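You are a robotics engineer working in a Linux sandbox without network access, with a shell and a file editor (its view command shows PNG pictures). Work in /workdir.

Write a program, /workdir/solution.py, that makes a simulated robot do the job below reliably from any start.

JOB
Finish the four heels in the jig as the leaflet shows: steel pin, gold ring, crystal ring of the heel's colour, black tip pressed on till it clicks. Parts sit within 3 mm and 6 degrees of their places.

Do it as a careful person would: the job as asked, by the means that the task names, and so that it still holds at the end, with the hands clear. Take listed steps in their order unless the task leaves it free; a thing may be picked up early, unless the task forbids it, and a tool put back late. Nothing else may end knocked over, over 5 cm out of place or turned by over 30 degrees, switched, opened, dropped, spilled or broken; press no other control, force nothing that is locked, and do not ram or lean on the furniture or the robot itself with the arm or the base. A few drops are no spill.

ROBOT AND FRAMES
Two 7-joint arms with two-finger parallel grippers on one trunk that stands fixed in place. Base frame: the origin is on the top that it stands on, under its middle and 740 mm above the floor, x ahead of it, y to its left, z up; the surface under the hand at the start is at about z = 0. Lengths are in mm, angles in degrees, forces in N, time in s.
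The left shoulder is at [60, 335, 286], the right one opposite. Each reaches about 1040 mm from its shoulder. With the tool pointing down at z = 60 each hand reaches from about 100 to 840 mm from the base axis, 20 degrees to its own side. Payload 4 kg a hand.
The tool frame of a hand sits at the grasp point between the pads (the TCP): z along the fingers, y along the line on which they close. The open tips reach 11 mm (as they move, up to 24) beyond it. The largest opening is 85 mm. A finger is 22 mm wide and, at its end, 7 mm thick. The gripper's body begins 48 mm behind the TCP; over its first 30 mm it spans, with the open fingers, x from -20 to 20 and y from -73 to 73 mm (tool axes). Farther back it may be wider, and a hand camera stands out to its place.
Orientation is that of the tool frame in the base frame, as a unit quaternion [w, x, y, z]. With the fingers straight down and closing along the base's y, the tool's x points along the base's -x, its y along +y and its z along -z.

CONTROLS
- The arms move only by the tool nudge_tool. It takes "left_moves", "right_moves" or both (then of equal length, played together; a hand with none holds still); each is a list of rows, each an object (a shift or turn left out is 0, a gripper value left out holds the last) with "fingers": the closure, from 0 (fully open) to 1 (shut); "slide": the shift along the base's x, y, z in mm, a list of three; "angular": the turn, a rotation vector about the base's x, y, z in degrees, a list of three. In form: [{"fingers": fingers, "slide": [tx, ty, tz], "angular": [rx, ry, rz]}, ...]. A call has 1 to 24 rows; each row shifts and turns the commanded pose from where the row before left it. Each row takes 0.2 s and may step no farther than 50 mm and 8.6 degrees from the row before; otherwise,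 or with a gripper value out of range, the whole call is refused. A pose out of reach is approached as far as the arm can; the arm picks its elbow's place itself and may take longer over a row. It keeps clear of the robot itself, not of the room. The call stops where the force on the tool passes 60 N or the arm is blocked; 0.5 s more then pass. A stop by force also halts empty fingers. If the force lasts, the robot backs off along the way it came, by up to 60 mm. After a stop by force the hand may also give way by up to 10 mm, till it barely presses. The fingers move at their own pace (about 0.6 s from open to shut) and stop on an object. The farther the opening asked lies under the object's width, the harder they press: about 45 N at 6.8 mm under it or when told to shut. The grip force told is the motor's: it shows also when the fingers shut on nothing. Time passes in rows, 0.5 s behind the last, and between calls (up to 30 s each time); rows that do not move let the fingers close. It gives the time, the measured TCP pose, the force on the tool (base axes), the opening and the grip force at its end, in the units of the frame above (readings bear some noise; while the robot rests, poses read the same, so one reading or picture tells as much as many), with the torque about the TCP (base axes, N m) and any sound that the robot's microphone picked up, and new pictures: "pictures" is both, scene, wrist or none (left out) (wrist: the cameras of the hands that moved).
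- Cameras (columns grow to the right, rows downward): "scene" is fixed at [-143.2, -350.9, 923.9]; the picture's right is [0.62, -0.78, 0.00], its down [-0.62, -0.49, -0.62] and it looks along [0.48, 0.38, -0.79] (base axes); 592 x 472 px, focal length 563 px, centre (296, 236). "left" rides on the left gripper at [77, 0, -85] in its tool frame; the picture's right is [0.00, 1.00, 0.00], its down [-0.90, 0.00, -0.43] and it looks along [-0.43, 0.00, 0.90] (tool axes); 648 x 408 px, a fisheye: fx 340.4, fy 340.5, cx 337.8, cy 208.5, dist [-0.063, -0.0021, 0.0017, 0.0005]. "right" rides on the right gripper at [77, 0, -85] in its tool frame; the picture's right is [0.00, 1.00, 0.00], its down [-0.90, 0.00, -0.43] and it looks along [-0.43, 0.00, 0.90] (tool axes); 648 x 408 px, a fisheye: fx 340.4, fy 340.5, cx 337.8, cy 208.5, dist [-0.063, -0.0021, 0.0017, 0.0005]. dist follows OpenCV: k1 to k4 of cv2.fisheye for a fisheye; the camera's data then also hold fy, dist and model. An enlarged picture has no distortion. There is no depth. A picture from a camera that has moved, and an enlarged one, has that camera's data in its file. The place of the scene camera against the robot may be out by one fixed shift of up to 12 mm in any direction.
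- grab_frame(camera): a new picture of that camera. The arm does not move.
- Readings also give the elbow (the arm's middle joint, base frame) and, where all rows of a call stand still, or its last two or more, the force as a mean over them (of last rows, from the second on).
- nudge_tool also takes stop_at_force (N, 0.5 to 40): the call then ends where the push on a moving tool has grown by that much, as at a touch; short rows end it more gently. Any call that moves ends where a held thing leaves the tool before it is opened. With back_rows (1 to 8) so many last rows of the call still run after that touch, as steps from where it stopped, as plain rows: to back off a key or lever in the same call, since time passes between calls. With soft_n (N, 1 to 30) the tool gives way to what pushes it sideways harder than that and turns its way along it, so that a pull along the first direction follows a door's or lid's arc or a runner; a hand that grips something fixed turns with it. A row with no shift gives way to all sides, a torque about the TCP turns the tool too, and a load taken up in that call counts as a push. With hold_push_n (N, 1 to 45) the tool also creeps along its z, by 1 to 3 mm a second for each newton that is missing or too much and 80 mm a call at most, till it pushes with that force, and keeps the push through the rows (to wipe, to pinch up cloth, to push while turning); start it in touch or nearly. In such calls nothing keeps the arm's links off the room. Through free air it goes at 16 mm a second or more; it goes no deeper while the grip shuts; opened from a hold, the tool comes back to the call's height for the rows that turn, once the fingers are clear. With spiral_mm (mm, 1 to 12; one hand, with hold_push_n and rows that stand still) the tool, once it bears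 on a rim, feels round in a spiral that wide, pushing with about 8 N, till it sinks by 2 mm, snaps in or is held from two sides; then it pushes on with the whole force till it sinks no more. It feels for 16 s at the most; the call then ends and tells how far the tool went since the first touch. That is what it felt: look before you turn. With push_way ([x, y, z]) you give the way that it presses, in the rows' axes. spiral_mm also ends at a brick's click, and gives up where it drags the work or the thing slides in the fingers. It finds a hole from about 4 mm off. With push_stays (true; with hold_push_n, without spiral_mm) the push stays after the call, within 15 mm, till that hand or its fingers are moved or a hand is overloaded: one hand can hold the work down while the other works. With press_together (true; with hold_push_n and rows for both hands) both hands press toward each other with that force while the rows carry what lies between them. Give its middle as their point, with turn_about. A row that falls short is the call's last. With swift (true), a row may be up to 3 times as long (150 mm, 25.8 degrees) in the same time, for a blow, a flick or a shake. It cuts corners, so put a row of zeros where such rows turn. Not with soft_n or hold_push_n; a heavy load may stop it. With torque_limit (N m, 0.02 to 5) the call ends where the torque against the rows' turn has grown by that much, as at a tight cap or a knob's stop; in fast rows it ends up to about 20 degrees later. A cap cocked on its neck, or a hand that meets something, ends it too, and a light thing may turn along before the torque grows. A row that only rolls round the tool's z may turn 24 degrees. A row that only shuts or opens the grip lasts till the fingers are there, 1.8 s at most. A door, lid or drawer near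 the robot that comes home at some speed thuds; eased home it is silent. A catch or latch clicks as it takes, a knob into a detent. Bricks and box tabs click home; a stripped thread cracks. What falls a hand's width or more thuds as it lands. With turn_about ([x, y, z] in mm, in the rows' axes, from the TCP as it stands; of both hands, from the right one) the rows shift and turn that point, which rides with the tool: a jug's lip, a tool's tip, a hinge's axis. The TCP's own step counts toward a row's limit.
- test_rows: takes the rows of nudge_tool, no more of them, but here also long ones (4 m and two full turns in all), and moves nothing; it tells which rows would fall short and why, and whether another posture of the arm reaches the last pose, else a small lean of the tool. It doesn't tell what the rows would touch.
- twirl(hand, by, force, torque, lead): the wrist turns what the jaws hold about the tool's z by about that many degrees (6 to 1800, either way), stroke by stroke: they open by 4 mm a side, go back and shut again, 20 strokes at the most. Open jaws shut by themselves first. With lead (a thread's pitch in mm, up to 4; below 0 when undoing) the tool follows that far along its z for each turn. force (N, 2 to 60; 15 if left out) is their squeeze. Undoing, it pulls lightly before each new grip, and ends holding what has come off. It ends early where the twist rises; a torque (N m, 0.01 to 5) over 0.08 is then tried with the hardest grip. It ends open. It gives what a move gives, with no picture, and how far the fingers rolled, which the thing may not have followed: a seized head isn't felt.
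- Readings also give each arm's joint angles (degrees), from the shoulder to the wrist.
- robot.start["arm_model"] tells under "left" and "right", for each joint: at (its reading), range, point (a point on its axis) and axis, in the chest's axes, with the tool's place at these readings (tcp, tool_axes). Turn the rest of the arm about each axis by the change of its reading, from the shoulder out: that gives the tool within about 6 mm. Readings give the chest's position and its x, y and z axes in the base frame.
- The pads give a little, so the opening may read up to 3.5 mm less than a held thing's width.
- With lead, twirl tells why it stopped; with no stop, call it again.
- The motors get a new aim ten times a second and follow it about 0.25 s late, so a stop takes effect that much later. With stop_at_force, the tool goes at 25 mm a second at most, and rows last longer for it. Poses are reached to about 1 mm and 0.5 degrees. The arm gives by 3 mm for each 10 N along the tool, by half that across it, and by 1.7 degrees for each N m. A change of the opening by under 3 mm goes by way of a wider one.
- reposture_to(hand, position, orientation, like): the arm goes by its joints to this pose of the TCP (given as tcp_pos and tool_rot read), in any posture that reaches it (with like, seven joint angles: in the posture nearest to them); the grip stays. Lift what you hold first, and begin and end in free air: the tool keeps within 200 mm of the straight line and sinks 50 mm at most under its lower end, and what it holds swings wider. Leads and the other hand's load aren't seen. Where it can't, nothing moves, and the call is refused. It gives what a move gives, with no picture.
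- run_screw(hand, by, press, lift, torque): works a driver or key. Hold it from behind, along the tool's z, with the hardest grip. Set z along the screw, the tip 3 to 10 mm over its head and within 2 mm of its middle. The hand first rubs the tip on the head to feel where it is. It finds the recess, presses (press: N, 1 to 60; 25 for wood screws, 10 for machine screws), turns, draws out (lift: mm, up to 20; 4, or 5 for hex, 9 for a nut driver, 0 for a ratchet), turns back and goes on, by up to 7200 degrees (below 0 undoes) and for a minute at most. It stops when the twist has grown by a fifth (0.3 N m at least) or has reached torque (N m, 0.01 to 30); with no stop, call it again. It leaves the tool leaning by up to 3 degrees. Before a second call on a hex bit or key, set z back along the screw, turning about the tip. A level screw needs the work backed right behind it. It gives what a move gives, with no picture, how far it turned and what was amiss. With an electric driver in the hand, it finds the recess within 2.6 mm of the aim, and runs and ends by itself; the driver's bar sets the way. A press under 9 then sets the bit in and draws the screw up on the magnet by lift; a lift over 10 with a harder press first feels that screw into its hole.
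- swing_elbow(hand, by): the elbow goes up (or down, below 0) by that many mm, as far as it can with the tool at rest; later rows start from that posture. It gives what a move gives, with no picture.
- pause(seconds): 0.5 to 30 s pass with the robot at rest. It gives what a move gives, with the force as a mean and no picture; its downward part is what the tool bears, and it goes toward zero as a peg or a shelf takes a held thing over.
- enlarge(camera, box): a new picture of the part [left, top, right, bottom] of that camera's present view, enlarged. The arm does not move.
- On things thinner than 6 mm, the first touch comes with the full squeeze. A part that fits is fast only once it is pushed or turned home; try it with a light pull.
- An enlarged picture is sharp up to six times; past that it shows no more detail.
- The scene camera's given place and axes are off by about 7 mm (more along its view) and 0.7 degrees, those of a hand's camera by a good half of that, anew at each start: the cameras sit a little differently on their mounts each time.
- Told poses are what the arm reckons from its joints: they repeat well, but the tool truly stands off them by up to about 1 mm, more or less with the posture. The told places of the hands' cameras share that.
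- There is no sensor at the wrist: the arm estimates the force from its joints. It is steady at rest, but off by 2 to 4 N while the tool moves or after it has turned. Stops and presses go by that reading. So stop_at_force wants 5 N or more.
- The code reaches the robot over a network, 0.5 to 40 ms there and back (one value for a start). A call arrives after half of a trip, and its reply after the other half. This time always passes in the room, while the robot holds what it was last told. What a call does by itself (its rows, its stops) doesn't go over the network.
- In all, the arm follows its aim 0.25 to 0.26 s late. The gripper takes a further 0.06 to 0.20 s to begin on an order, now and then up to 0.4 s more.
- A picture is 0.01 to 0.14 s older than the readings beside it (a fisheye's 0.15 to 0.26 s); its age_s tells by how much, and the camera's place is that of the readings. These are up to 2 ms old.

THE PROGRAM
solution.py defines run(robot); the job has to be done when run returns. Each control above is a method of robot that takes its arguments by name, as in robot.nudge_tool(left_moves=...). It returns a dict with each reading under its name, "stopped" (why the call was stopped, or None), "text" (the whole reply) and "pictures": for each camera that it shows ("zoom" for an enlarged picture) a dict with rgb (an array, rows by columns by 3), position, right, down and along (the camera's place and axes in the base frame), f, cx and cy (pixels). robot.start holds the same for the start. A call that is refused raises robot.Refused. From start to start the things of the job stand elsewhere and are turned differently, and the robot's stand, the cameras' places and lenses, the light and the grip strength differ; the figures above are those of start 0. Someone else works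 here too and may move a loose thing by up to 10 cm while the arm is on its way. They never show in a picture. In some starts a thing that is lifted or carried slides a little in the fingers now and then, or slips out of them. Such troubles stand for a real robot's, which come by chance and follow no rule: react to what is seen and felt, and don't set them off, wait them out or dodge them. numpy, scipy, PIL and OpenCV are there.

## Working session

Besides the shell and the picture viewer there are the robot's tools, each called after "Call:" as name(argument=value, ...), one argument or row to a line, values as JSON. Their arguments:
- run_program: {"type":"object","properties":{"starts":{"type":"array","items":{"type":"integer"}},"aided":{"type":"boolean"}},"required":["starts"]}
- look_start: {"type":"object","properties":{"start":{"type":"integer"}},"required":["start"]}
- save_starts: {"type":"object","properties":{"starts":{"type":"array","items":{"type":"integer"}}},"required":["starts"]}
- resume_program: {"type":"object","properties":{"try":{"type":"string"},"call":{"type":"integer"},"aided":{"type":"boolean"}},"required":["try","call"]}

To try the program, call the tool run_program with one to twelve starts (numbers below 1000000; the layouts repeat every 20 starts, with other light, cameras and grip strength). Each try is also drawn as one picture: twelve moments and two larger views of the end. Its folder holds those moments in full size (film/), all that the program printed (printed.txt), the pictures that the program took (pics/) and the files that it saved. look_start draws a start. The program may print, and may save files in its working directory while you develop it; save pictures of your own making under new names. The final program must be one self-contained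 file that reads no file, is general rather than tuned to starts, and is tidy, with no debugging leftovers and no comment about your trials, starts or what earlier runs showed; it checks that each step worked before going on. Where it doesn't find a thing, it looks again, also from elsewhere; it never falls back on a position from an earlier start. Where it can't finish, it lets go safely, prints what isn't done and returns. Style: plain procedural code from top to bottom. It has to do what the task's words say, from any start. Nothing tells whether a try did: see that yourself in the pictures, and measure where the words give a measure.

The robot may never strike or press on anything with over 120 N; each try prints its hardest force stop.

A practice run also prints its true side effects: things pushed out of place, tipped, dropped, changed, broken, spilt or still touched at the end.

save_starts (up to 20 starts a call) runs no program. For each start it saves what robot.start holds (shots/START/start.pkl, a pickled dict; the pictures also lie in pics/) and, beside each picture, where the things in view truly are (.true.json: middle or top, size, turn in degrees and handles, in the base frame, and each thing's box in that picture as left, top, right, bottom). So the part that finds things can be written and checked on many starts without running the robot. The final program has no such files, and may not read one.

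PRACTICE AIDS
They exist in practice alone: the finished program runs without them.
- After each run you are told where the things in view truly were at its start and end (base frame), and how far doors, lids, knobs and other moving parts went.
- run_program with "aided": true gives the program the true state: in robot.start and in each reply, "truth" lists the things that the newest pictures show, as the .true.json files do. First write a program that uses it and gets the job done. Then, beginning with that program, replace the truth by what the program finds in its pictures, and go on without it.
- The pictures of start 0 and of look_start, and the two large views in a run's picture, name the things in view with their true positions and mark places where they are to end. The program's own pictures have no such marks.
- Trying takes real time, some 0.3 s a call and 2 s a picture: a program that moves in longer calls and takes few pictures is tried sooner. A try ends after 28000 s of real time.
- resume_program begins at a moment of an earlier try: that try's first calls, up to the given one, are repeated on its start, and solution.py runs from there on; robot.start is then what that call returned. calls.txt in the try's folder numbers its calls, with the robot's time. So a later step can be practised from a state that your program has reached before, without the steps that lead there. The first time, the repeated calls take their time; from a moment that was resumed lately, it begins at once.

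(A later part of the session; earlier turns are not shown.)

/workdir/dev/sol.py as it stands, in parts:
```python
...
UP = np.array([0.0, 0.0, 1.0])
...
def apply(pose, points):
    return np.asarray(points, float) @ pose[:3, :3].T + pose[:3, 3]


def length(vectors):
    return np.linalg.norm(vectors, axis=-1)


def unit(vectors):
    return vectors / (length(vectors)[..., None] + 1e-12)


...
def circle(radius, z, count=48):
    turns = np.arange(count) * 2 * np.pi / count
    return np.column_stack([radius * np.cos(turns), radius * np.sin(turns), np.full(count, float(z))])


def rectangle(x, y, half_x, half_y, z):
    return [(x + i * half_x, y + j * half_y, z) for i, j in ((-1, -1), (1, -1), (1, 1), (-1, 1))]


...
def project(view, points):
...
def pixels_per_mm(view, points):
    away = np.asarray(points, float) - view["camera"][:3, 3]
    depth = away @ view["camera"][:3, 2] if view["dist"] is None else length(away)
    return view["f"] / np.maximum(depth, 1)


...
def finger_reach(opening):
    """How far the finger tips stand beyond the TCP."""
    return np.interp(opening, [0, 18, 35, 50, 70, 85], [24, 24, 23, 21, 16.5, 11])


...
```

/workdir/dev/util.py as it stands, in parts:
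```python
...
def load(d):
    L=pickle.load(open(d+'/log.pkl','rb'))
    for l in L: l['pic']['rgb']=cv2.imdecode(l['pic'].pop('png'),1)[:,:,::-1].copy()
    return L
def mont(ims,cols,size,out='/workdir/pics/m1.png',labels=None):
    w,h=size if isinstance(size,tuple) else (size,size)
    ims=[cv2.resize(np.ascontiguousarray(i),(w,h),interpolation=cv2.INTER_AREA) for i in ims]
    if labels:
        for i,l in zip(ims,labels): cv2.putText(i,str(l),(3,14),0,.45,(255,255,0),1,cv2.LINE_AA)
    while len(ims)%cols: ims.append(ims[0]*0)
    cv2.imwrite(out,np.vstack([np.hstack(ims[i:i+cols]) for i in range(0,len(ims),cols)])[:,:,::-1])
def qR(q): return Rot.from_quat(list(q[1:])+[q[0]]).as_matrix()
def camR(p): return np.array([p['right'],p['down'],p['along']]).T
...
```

```bash
cd /workdir; ls shots/0/pics; python3 - <<'E'
import json,glob,numpy as np,cv2
for st in [4]:
    T=json.load(open(f'shots/{st}/pics/000_scene.true.json'))
    print(type(T), T if not isinstance(T,list) else T[:3])
E
cat runs/006_start0/solution.py | tail -75
```

```text
000_left.json
000_left.png
000_left.true.json
000_right.json
000_right.png
000_right.true.json
000_scene.json
000_scene.png
000_scene.true.json
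<class 'dict'> {'time_s': 0.0, 'things': [{'name': 'heel jig', 'centre': [395.0, 320.0, 19.0], 'size': [300.0, 90.0, 20.0], 'yaw': -90.0, 'tilt': 0, 'foot_top_z': [9.0, 29.0], 'box': [224, 203, 374, 295]}, {'name': 'pink heel', 'centre': [136.0, 409.0, 38.0], 'size': [40.0, 40.0, 65.0], 'yaw': 56.0, 'tilt': 13, 'foot_top_z': [0.0, 76.0]}, {'name': 'steel heel pin', 'centre': [430.0, 105.0, 39.0], 'size': [6.0, 6.0, 47.0], 'yaw': -90.0, 'tilt': 0, 'foot_top_z': [15.0, 62.0], 'box': [400, 266, 405, 284]}, {'name': 'gold ring', 'centre': [511.0, -24.0, 13.0], 'size': [18.0, 18.0, 8.0], 'yaw': -177.0, 'tilt': 0, 'foot_top_z': [9.0, 17.0], 'box': [491, 303, 504, 314]}, {'name': 'pink crystal ring', 'centre': [269.0, 295.0, 13.0], 'size': [20.0, 20.0, 8.0], 'yaw': -167.0, 'tilt': 0, 'foot_top_z': [9.0, 17.0], 'box': [242, 274, 254, 284]}, {'name': 'pink heel', 'centre': [491.0, 366.0, 42.0], 'size': [40.0, 40.0, 65.0], 'yaw': 138.0, 'tilt': 0, 'foot_top_z': [9.0, 74.0], 'box': [305, 187, 326, 225]}, {'name': 'steel heel pin', 'centre': [430.0, 65.0, 39.0], 'size': [6.0, 6.0, 47.0], 'yaw': -90.0, 'tilt': 0, 'foot_top_z': [15.0, 62.0], 'box': [419, 277, 426, 296]}, {'name': 'gold ring', 'centre': [171.0, 333.0, 13.0], 'size': [18.0, 18.0, 8.0], 'yaw': -61.0, 'tilt': 0, 'foot_top_z': [9.0, 17.0], 'box': [180, 287, 192, 298]}, {'name': 'pink crystal ring', 'centre': [247.0, -74.0, 13.0], 'size': [20.0, 20.0, 8.0], 'yaw': -59.0, 'tilt': 0, 'foot_top_z': [9.0, 17.0], 'box': [409, 406, 425, 420]}, {'name': 'purple heel', 'centre': [384.0, 625.0, 42.0], 'size': [40.0, 40.0, 65.0], 'yaw': 72.0, 'tilt': 0, 'foot_top_z': [9.0, 74.0], 'box': [179, 158, 201, 195]}, {'name': 'steel heel pin', 'centre': [430.0, 25.0, 39.0], 'size': [6.0, 6.0, 47.0], 'yaw': -90.0, 'tilt': 0, 'foot_top_z': [15.0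, 62.0], 'box': [440, 289, 447, 308]}, {'name': 'gold ring', 'centre': [292.0, 47.0, 13.0], 'size': [18.0, 18.0, 8.0], 'yaw': -100.0, 'tilt': 0, 'foot_top_z': [9.0, 17.0], 'box': [363, 343, 377, 356]}, {'name': 'purple crystal ring', 'centre': [164.0, 124.0, 13.0], 'size': [20.0, 20.0, 8.0], 'yaw': -110.0, 'tilt': 0, 'foot_top_z': [9.0, 17.0], 'box': [260, 356, 275, 369]}, {'name': 'purple heel', 'centre': [233.0, 646.0, 42.0], 'size': [40.0, 40.0, 65.0], 'yaw': -122.0, 'tilt': 0, 'foot_top_z': [9.0, 74.0]}, {'name': 'steel heel pin', 'centre': [430.0, -15.0, 39.0], 'size': [6.0, 6.0, 47.0], 'yaw': -90.0, 'tilt': 0, 'foot_top_z': [15.0, 62.0], 'box': [462, 301, 470, 320]}, {'name': 'gold ring', 'centre': [296.0, -30.0, 13.0], 'size': [18.0, 18.0, 8.0], 'yaw': 18.0, 'tilt': 0, 'foot_top_z': [9.0, 17.0], 'box': [407, 369, 421, 383]}]}
    cv2.imwrite(name+'.png',p['rgb'][:,:,::-1])
LOG=[]
MR=np.array([[0,-0.9028,-0.43],[1,0,0],[0,-0.43,0.9028]])
def fish(h,P):
    p,R=pose(h); c=(np.atleast_2d(P)-p-R@np.array([77,0,-85.]))@(R@MR)
    r=np.hypot(c[:,0],c[:,1])+1e-9; t=np.arctan2(r,c[:,2]); td=t*(1-0.063*t**2-0.0021*t**4+0.0017*t**6+0.0005*t**8)
    return c[:,:2]*(td/r)[:,None]*340.4+[337.8,208.5], np.linalg.norm(c,axis=1)
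def rec(name,h,p):
    d={k:v for k,v in S['r'].items() if k not in('pictures','text','arm_model')}
    p=dict(p); p['png']=cv2.imencode('.png',p.pop('rgb')[:,:,::-1])[1]
    LOG.append(dict(name=name,hand=h,r=d,pic=p))
def zoom(name,h,P,rad):
    uv,d=fish(h,P); u,v=uv[0]; w=max(54,340*rad/d[0])
    box=[int(max(0,u-w)),int(max(0,v-w)),int(min(648,u+w)),int(min(408,v+w))]
    r=S['robot'].enlarge(camera=h,box=box); rec(name,h,r['pictures']['zoom']); LOG[-1]['box']=box; LOG[-1]['truth']=r.get('truth')
def raw(name,h):
    r=S['robot'].grab_frame(camera=h); rec(name,h,r['pictures'][h]); LOG[-1]['truth']=r.get('truth')
def dump(): pickle.dump(LOG,open('log.pkl','wb'))
def still(h,n=1,**kw):
    S['r']=S['robot'].nudge_tool(**{h+'_moves':[dict(kw)]*n})
CMD={}
def go(h,p,R=None,fingers=None,step=45,settle=0,**kw):
    p0,R0=CMD.get(h) or pose(h)
    if R is None: R=R0
    d=np.array(p,float)-p0; rv=Rot.from_matrix(R@R0.T).as_rotvec(degrees=True)
    n=max(1,int(np.ceil(max(np.linalg.norm(d)/step,np.linalg.norm(rv)/8))))
    rows=[{'slide':(d/n).tolist(),'angular':(rv/n).tolist()} for i in range(n)]+[{} for i in range(settle)]
    if fingers is not None:
        for r in rows: r['fingers']=fingers
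    CMD[h]=(np.array(p,float),R)
    while rows:
        S['r']=S['robot'].nudge_tool(**{h+'_moves':rows[:24]},**kw); rows=rows[24:]
        if S['r']['stopped']: CMD[h]=None; break
KEYS=set()
def rep(t,h='left'):
    r=S['r']; ex={k:v for k,v in r.items() if k not in KEYS and 'allow' not in k and 'mean' not in k}
    print(t,r['time'],r[h+'_tcp_pos'],'F',r[h+'_wrist_force'],'w',r[h+'_grip_width'],r[h+'_grasp_force'],r['stopped'] or '',ex or '')
def run(robot):
    S['robot']=robot; S['r']=robot.start; KEYS.update(robot.start)
    h='left'
    move('right',[350,-450,330])
    sc=robot.start['pictures']['scene']
    def hit(u,v,z):
        d=sc['along']+sc['right']*(u-296)/563+sc['down']*(v-236)/563
        return sc['position']+d*(z-sc['position'][2])/d[2]
    off=np.array([303,53,13])-hit(284,286.5,13)
    tips=[hit(266,274,15)+off,hit(340,290,15)+off]
    def pick(x,y,z,w,f,centre=True):
        if centre:
            go(h,[x,y,190],down(90),fingers=1-(w+22)/85); go(h,[x,y,z]); still(h,2,fingers=1-(w-1)/85); still(h,1,fingers=1-(w+22)/85); go(h,[x,y,z+35])
            go(h,[x,y,z+35],down(0),settle=2)
        else:
            go(h,[x,y,190],down(0),fingers=1-(w+22)/85); go(h,[x,y,z+35],settle=2)
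        zoom('pre',h,[x,y,z-20],30)
        go(h,[x,y,z]); still(h,2,fingers=f); rep('gripped'); go(h,[x,y,200])
    def place(x,y,z0,z1,yaw,w,name,press=0):
        go(h,[x,y,200],down(yaw)); go(h,[x,y,z0+20],settle=2); rep(name+' hover'); zoom(name+' hover',h,[x,y,z0-20],35)
        go(h,[x,y,z0+3],settle=1); rep('near')
        go(h,[x,y,z1],step=2,stop_at_force=6); rep('down'); still(h,2); rep('still'); zoom(name+' in',h,[x,y,pose(h)[0][2]-30],35)
        if press:
            for i in range(8):
                go(h,(CMD[h] or pose(h))[0]-[0,0,2],settle=1); rep('press')
                if 'click' in S['r']['text']: break
            zoom(name+' pressed',h,[x,y,pose(h)[0][2]-30],35)
            go(h,pose(h)[0]); rep('relax')
        still(h,2,fingers=1-(w+16)/85); rep('opened'); go(h,[x,y,165],settle=2); rep('up'); zoom(name+' after',h,[x,y,90],35); go(h,[x,y,200])
    for k,(hx,hy,hyaw,py,g,c,e) in enumerate([(410,386,-148,-145,(356,85),(303,53),0),(272,236,-114,-185,(271,147),(306,-3),1.2)]):
        X,Y=449,106-72*k
        pick(hx,hy,74,18,1); place(X+e,Y,94,82,-90-hyaw,18,'heel')
        pick(480,py,72,6,1,False); place(X+e,Y,143,108,0,6,'pin')
        pick(*g,34.5,18,1); place(X+e,Y,135,108,0,18,'gold')
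        pick(*c,34.5,20,1); place(X+e,Y,135,112,0,20,'crystal')
        pick(*tips[k][:2],35.5,18,1); place(X+e,Y,136,120,0,18,'tip',1)
    look(h,[449,70,90],200,0,-20); still(h,2); zoom('end',h,[449,70,85],55)
    dump()
```

```bash
cd /workdir; cat > dev/layouts.py <<'E'
import json,numpy as np,cv2
ims=[]
for st in range(20):
    T=json.load(open(f'/workdir/shots/{st}/pics/000_scene.true.json'))['things']
    im=np.full((200,380,3),235,np.uint8);s=.28
    P=lambda x,y:(int((900-y)*s),int((700-x)*s))
    for c,r in(((0,0),50),((60,330),70),((60,-330),70)): cv2.circle(im,P(*c),int(r*s),(120,120,120),-1)
    for c in((60,330),(60,-330)): cv2.circle(im,P(*c),int(250*s),(180,180,180),1);cv2.circle(im,P(*c),int(700*s),(180,200,180),1)
    for t in T:
        n=t['name'];x,y,z=t['centre']
        if 'jig' in n:
            a=np.radians(t['yaw']);u=np.array([np.cos(a),np.sin(a)]);v=np.array([-u[1],u[0]])
            cv2.polylines(im,[np.array([P(*(np.array([x,y])+i*150*u+j*45*v)) for i,j in((1,1),(1,-1),(-1,-1),(-1,1))])],1,(0,0,0),1)
            continue
        col=(160,120,255) if 'pink' in n else (160,0,110) if 'purple' in n else (0,170,220) if 'gold' in n else (90,90,90)
        cv2.circle(im,P(x,y),int(max(t['size'][0]/2*s,1)+1),col,-1)
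        if t['tilt']>2: cv2.putText(im,str(t['tilt']),P(x+15,y),0,.35,(0,0,255))
    cv2.putText(im,str(st),(3,14),0,.5,(0,0,0));cv2.rectangle(im,(0,0),(379,199),(0,0,0))
    ims.append(im)
cv2.imwrite('/workdir/pics/m1.png',np.vstack([np.hstack(ims[i:i+4]) for i in range(0,20,4)]))
E
python3 dev/layouts.py
```

```text
(no output)
```

View /workdir/pics/m1.png

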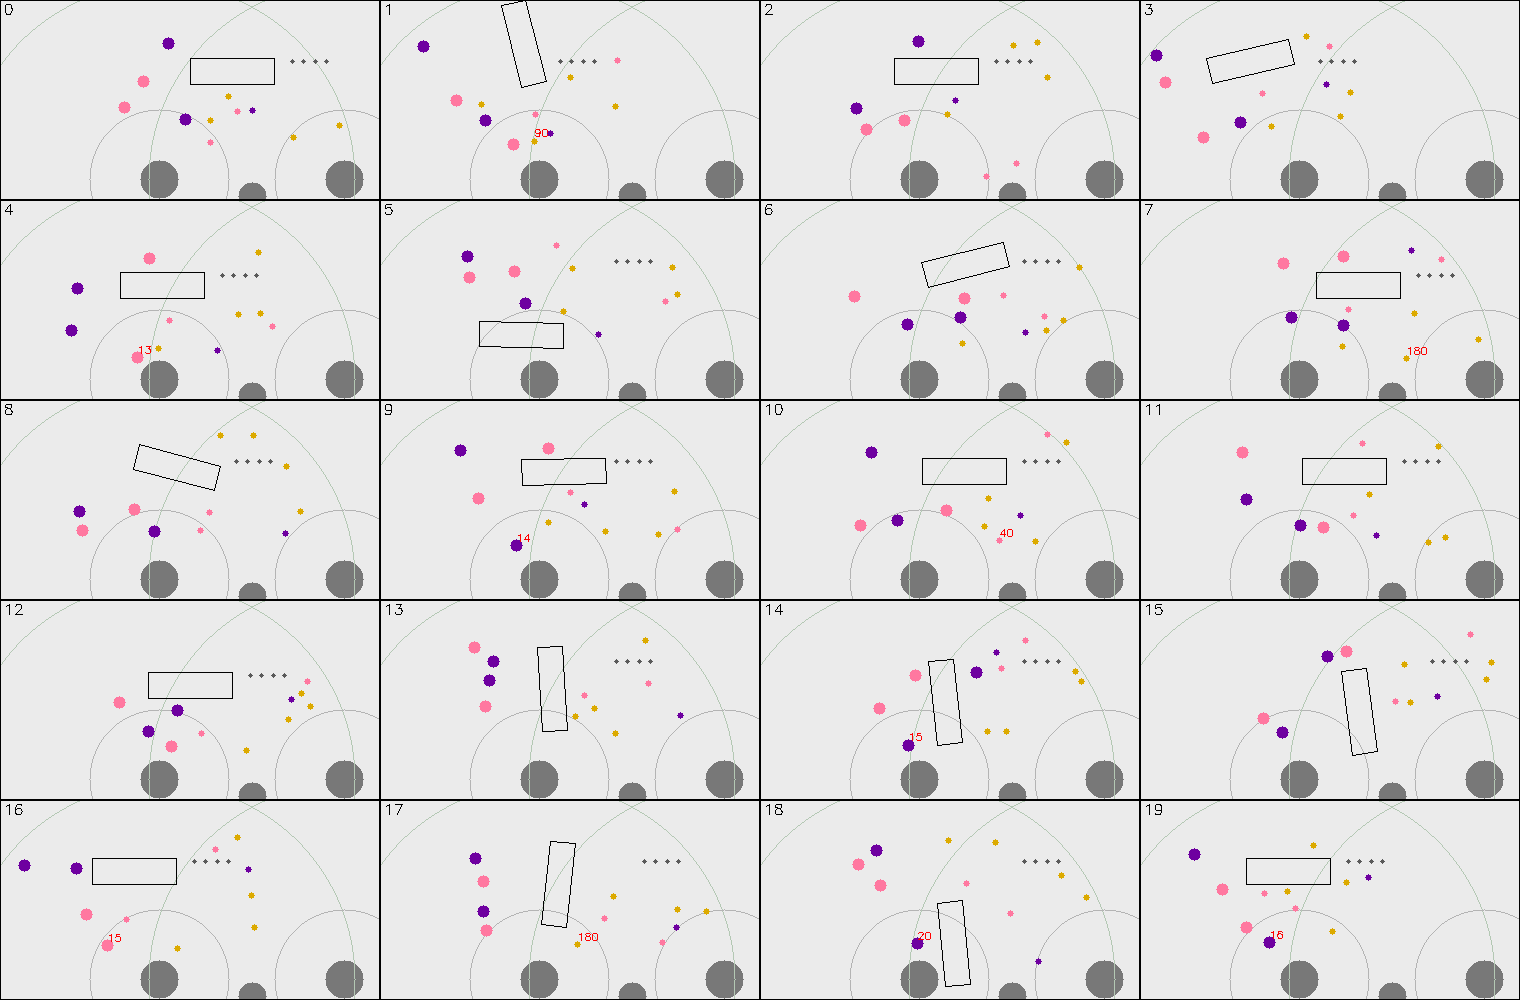

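```bash
cd /workdir/dev; cat > b1.py <<'E'
from util import *
from sol import *
def balls(opening):
    half, tip = opening / 2, finger_reach(opening)
    side = [(-6, half + 3.5, tip - 5, 5), (6, half + 3.5, tip - 5, 5), (-4, half + 6, tip - 17, 8), (4, half + 6, tip - 17, 8),
            (0, half + 10, tip - 33, 13), (0, half + 20, tip - 52, 19), (0, 46 + half / 5, -60, 20), (52, 25, -168, 26)]
    mid = [(0, 0, -88, 40), (0, 0, -130, 45), (0, 0, -180, 48), (0, 0, -240, 50), (0, 0, -309, 55),
           (84, 0, -98, 30), (52, 0, -122, 25)]
    return np.array(side + [(x, -y, z, r) for x, y, z, r in side] + mid)
ims=[]
for st in (0,2):
    s=pickle.load(open(f'../shots/{st}/start.pkl','rb'));p=s['pictures']['scene']
    cam=np.eye(4);cam[:3,:3]=camR(p);cam[:3,3]=p['position'];K=3
    v=dict(camera=cam,f=p['f']*K,centre=np.array([p['cx'],p['cy']])*K,dist=None)
    im=cv2.resize(np.clip((p['rgb']/255.)**.6*255,0,255).astype(np.uint8),None,fx=K,fy=K,interpolation=cv2.INTER_CUBIC)
    cs=[]
    for h in('left','right'):
        T=np.eye(4);T[:3,:3]=qR(s[h+'_tool_rot']);T[:3,3]=s[h+'_tcp_pos']
        for b in balls(85):
            P=apply(T,b[:3]);cv2.circle(im,tuple(project(v,P).astype(int)),int(b[3]*pixels_per_mm(v,P)),(0,255,0),1)
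        cs.append(project(v,apply(T,(20,0,-90))))
    def pl(P,c=(255,255,0)): cv2.polylines(im,[project(v,P).astype(np.int32)],1,c,1)
    for z in(0,100): pl(circle(50,z))
    pl(np.array(rectangle(-35,0,85,35,115)),(255,0,0))
    for z,r in((0,50),(150,50),(286,55)): pl(circle(r,z)+(60,330,0))
    pl(np.array([(-40,0,115),(-250,0,700)]),(0,255,255))
    for c in (cs[1],project(v,(-30,0,120)),project(v,(60,330,130))):
        ims.append(cv2.getRectSubPix(im,(480,480),tuple(map(float,c))))
mont(ims,3,480)
E
python3 b1.py
```

```text
(no output)
```

View /workdir/pics/m1.png

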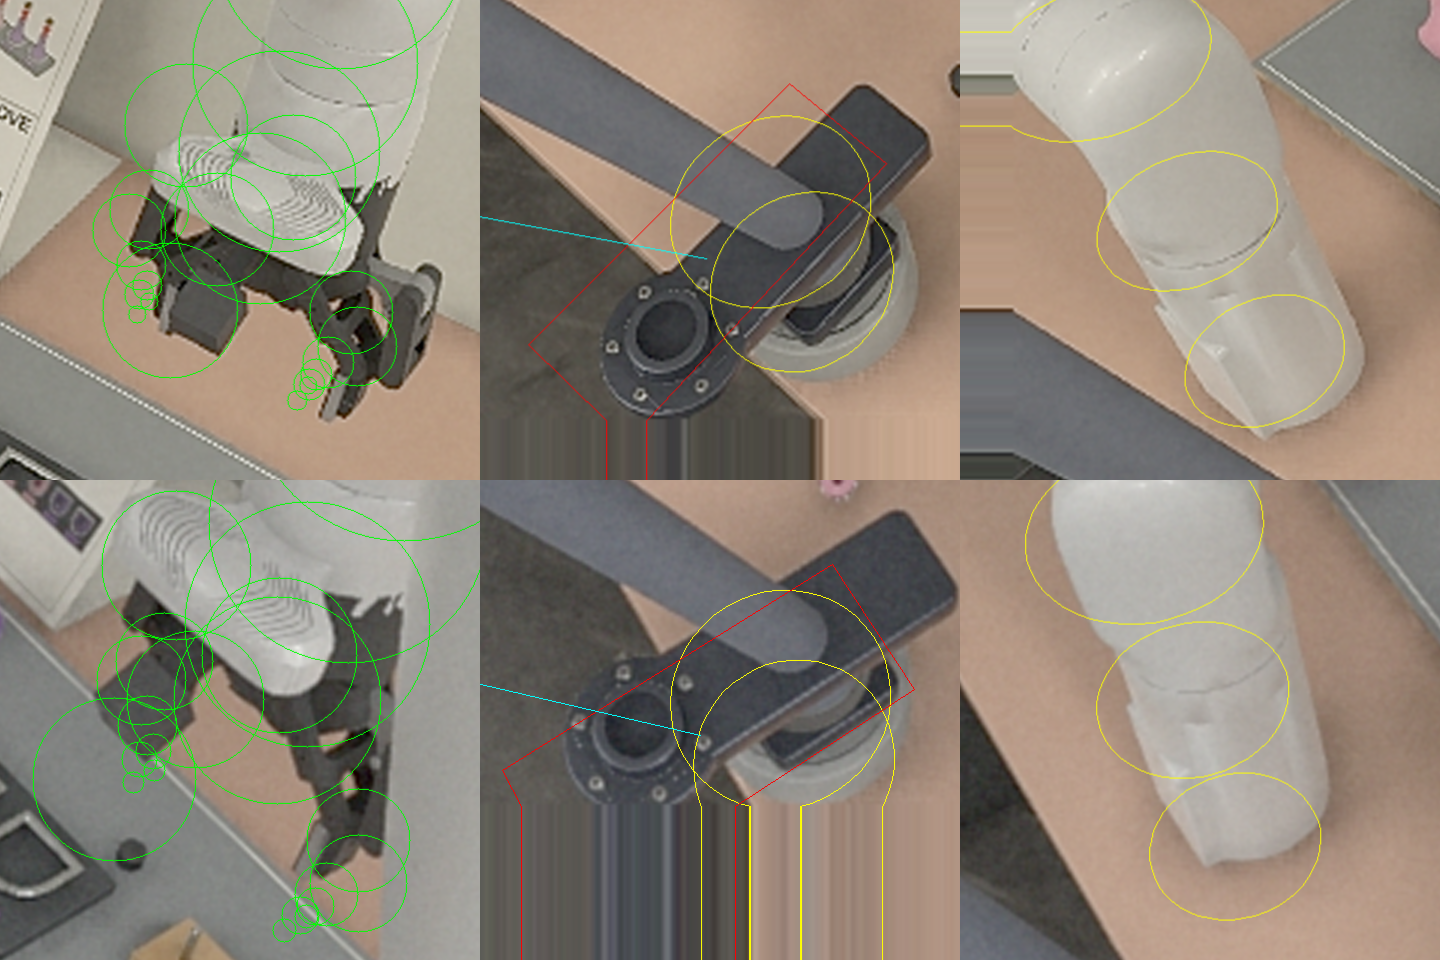

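```bash
cd /workdir/dev; cat > b2.py <<'E'
from util import *
from sol import *
seen=set()
for d in ['005_start0','006_start0','007_start0','007_start5']:
  for l in pickle.load(open(f'../runs/{d}/log.pkl','rb')):
    h=l['hand'];r=l['r'];q=np.array(r[h+'_joint angles']);k=(h,tuple((q/25).round()))
    if k in seen: continue
    seen.add(k)
    R=qR(r[h+'_tool_rot']);p=np.array(r[h+'_tcp_pos']);S=np.array([60,330*(1 if h=='left' else -1),286.])
    W=p-309.5*R[:,2];D=length(W-S);u=(W-S)/D;up=unit(UP-u*u[2]);a=(D*D+421**2-314.5**2)/2/D
    E=S+a*u+np.sqrt(421**2-a*a)*up;f=unit(W-E)@R
    e=np.array(r[h+'_elbow'])-S
    print(d[:3],h[0],p.round(),'D %.0f swivel %.0f bend %.0f roll %.0f'%(D,np.degrees(np.arctan2(e@np.cross(up,u),e@up)),np.degrees(np.arccos(f[2])),np.degrees(np.arctan2(f[1],f[0]))),q.round())
E
python3 b2.py | head -50
```

```text
005 l [435.  70. 151.] D 488 swivel 15 bend 52 roll -145 [ 18.  32. -24.  97.  16.  54. 131.]
005 l [436.  70. 151.] D 490 swivel 7 bend 53 roll -100 [ 26.  30. -12.  98.   7.  53.  94.]
005 l [434.  69. 151.] D 489 swivel 2 bend 53 roll -55 [34. 30. -1. 98.  1. 53. 55.]
005 l [436.  71. 151.] D 487 swivel -5 bend 52 roll -10 [43. 29. 12. 99. -7. 52. 17.]
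005 l [434.  69. 152.] D 490 swivel -11 bend 53 roll 35 [ 50.  30.  23.  99. -14.  54. -22.]
005 l [435. 102. 141.] D 411 swivel 12 bend 40 roll -105 [ -1.  28. -22. 113. -24.  35.  92.]
005 l [435.  18. 134.] D 562 swivel -6 bend 69 roll -39 [53. 41. 12. 82.  4. 68. 45.]
005 l [382.  70. 134.] D 385 swivel 5 bend 31 roll -115 [ 40.  22.  -9. 118.  28.  32. 109.]
005 l [467.  70. 142.] D 612 swivel 21 bend 86 roll -157 [ 14.  51. -24.  68.   5.  85. 145.]
005 l [504.  70. 123.] D 710 swivel 33 bend 118 roll -156 [ 15.  75. -31.  30.   7. 117. 147.]
005 l [469.  69. 241.] D 650 swivel 20 bend 102 roll -154 [ 16.  47. -24.  56.   3. 102. 144.]
005 l [413.  70. 144.] D 469 swivel 21 bend 49 roll -144 [ 12.  33. -36. 101.  24.  53. 122.]
005 l [515.  69. 151.] D 553 swivel 25 bend 59 roll -150 [ 10.  42. -35.  82.  25.  63. 131.]
005 l [475.  -1. 151.] D 561 swivel 26 bend 61 roll -141 [ 19.  43. -35.  81.  26.  65. 122.]
005 l [475.  70.  91.] D 502 swivel 24 bend 46 roll -148 [ 11.  43. -34.  94.  29.  51. 124.]
005 l [475.  70. 241.] D 557 swivel 23 bend 70 roll -149 [  9.  33. -38.  82.  20.  73. 132.]
005 l [468. 105.  71.] D 587 swivel 32 bend 76 roll -161 [  5.  58. -36.  74.  18.  77. 140.]
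005 l [ 325. -180.  220.] D 625 swivel 27 bend 76 roll -117 [ 47.  44. -34.  63.  24.  79. 102.]
006 l [410. 386. 110.] D 379 swivel 16 bend 36 roll 171 [-33.  27. -32. 119.  22.  39. 166.]
006 l [449. 106. 115.] D 468 swivel 8 bend 45 roll -92 [ 22.  33. -12. 102.   9.  46.  84.]
006 l [449. 106. 165.] D 488 swivel 8 bend 54 roll -92 [ 20.  29. -14.  98.   8.  55.  85.]
006 l [ 481. -146.  107.] D 647 swivel 22 bend 68 roll -131 [ 39.  57. -24.  57.  21.  70. 120.]
006 l [355.  84.  70.] D 396 swivel 20 bend 32 roll -140 [ 16.  36. -33. 116.  32.  37. 109.]
006 l [448. 105. 156.] D 485 swivel 24 bend 53 roll -150 [  5.  34. -39.  98.  25.  57. 127.]
006 l [302.  53.  70.] D 379 swivel 26 bend 30 roll -131 [ 19.  38. -42. 119.  41.  39.  92.]
006 l [448. 105. 155.] D 482 swivel 31 bend 52 roll -150 [ -1.  38. -50.  98.  33.  60. 120.]
006 l [302.  98.  71.] D 348 swivel 30 bend 27 roll -137 [  8.  38. -50. 124.  47.  39.  89.]
006 l [449. 105. 157.] D 485 swivel 38 bend 53 roll -150 [ -5.  42. -58.  98.  38.  63. 116.]
006 l [450. 105. 128.] D 476 swivel 37 bend 48 roll -150 [ -4.  44. -55. 100.  41.  59. 114.]
006 l [271. 235. 110.] D 266 swivel 25 bend 27 roll -155 [-26.  24. -64. 139.  39.  36. 111.]
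006 l [449.  34. 114.] D 509 swivel 33 bend 50 roll -118 [ 10.  45. -46.  93.  37.  59.  88.]
006 l [450.  34.  87.] D 501 swivel 32 bend 46 roll -118 [ 11.  47. -44.  94.  39.  55.  86.]
006 l [450.  34. 165.] D 525 swivel 33 bend 58 roll -119 [  9.  42. -49.  89.  33.  65.  91.]
006 l [ 479. -185.  106.] D 677 swivel 44 bend 74 roll -129 [ 37.  66. -46.  45.  42.  81. 112.]
006 l [450.  35. 163.] D 524 swivel 38 bend 57 roll -143 [  6.  44. -54.  89.  38.  67. 112.]
006 l [450.  34. 118.] D 509 swivel 37 bend 50 roll -143 [  8.  47. -51.  92.  41.  61. 109.]
006 l [272. 147.  70.] D 296 swivel 29 bend 21 roll -138 [  2.  35. -53. 134.  52.  35.  84.]
006 l [306.  -3.  70.] D 423 swivel 39 bend 35 roll -127 [ 18.  48. -55. 110.  51.  51.  80.]
006 l [409.  70. 176.] D 401 swivel 30 bend 35 roll -113 [  5.  31. -60. 114.  58.  54.  84.]
007 r [ 430. -300.  330.] D 513 swivel -12 bend 79 roll 175 [-30.  12. -43.  92.   9.  79. 166.]
007 r [ 331. -300.  300.] D 512 swivel -20 bend 98 roll 176 [-25.  24. -42.  92.   7.  99. 161.]
007 l [429. 665. 330.] D 609 swivel 94 bend 85 roll 138 [ -73.   62. -110.   67.   70.  118.  175.]
007 l [330. 450. 300.] D 524 swivel 63 bend 98 roll 165 [-59.  50. -89.  89.  34. 116. 147.]
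007 l [431. 449. 330.] D 525 swivel 66 bend 79 roll 162 [ -67.   45. -101.   88.   45.   99.  151.]
007 l [430. 200. 330.] D 527 swivel 51 bend 79 roll -161 [-31.  36. -89.  88.  36.  91. 123.]
007 l [331. 200. 300.] D 527 swivel 57 bend 98 roll -164 [-26.  46. -83.  88.  20. 102. 120.]
007 r [430. -50. 330.] D 583 swivel -23 bend 83 roll 143 [ 11.  27. -43.  75.  18.  85. 128.]
007 r [330. -50. 301.] D 581 swivel -30 bend 100 roll 147 [  8.  36. -46.  75.   2.  97. 127.]
007 r [ 430. -300.  330.] D 513 swivel -1 bend 78 roll 175 [  4.   9.  -0.  93.   0.  78. 175.]
007 r [ 330. -300.  300.] D 511 swivel -2 bend 98 roll 176 [  3.  18.  -1.  93.  -2.  98. 176.]
```

```bash
cd /workdir; df -h . | tail -1; ls runs/006_start0/pics | head -12; ls runs/006_start0/pics/*.png | wc -l; du -sh runs/006_start0/pics; head -12 runs/006_start0/calls.txt | cut -c1-200; python3 - <<'E'
import sys;sys.path.insert(0,'dev')
from util import *
import glob
L=load('runs/006_start0');print(len(L),[l['name'] for l in L][:20])
f=sorted(glob.glob('runs/006_start0/pics/*zoom*.png'));print(len(f),f[0]);print(abs(cv2.imread(f[0])[:,:,::-1].astype(int)-L[0]['pic']['rgb']).max())
mont([np.clip((L[i]['pic']['rgb']/255.)**.65*255,0,255).astype(np.uint8) for i in (0,1,4,5,9,13,16,17)],4,380)
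E
```

```text
/dev/vda        252G  1.9G   80G   3% /
000_left.json
000_left.png
000_right.json
000_right.png
000_scene.json
000_scene.png
010_zoom.json
010_zoom.png
017_zoom.json
017_zoom.png
022_zoom.json
022_zoom.png
46
27M	runs/006_start0/pics
1 2.9 s nudge_tool
2 5.8 s nudge_tool
3 6.9 s nudge_tool
4 8.0 s nudge_tool
5 8.9 s nudge_tool
6 9.6 s nudge_tool
7 12.9 s nudge_tool
8 12.9 s enlarge
9 13.7 s nudge_tool
10 15.0 s nudge_tool
11 16.1 s nudge_tool
12 18.4 s nudge_tool
43 ['pre', 'heel hover', 'heel in', 'heel after', 'pre', 'pin hover', 'pin in', 'pin after', 'pre', 'gold hover', 'gold in', 'gold after', 'pre', 'crystal hover', 'crystal in', 'crystal after', 'pre', 'tip hover', 'tip in', 'tip pressed']
43 runs/006_start0/pics/010_zoom.png
0
```

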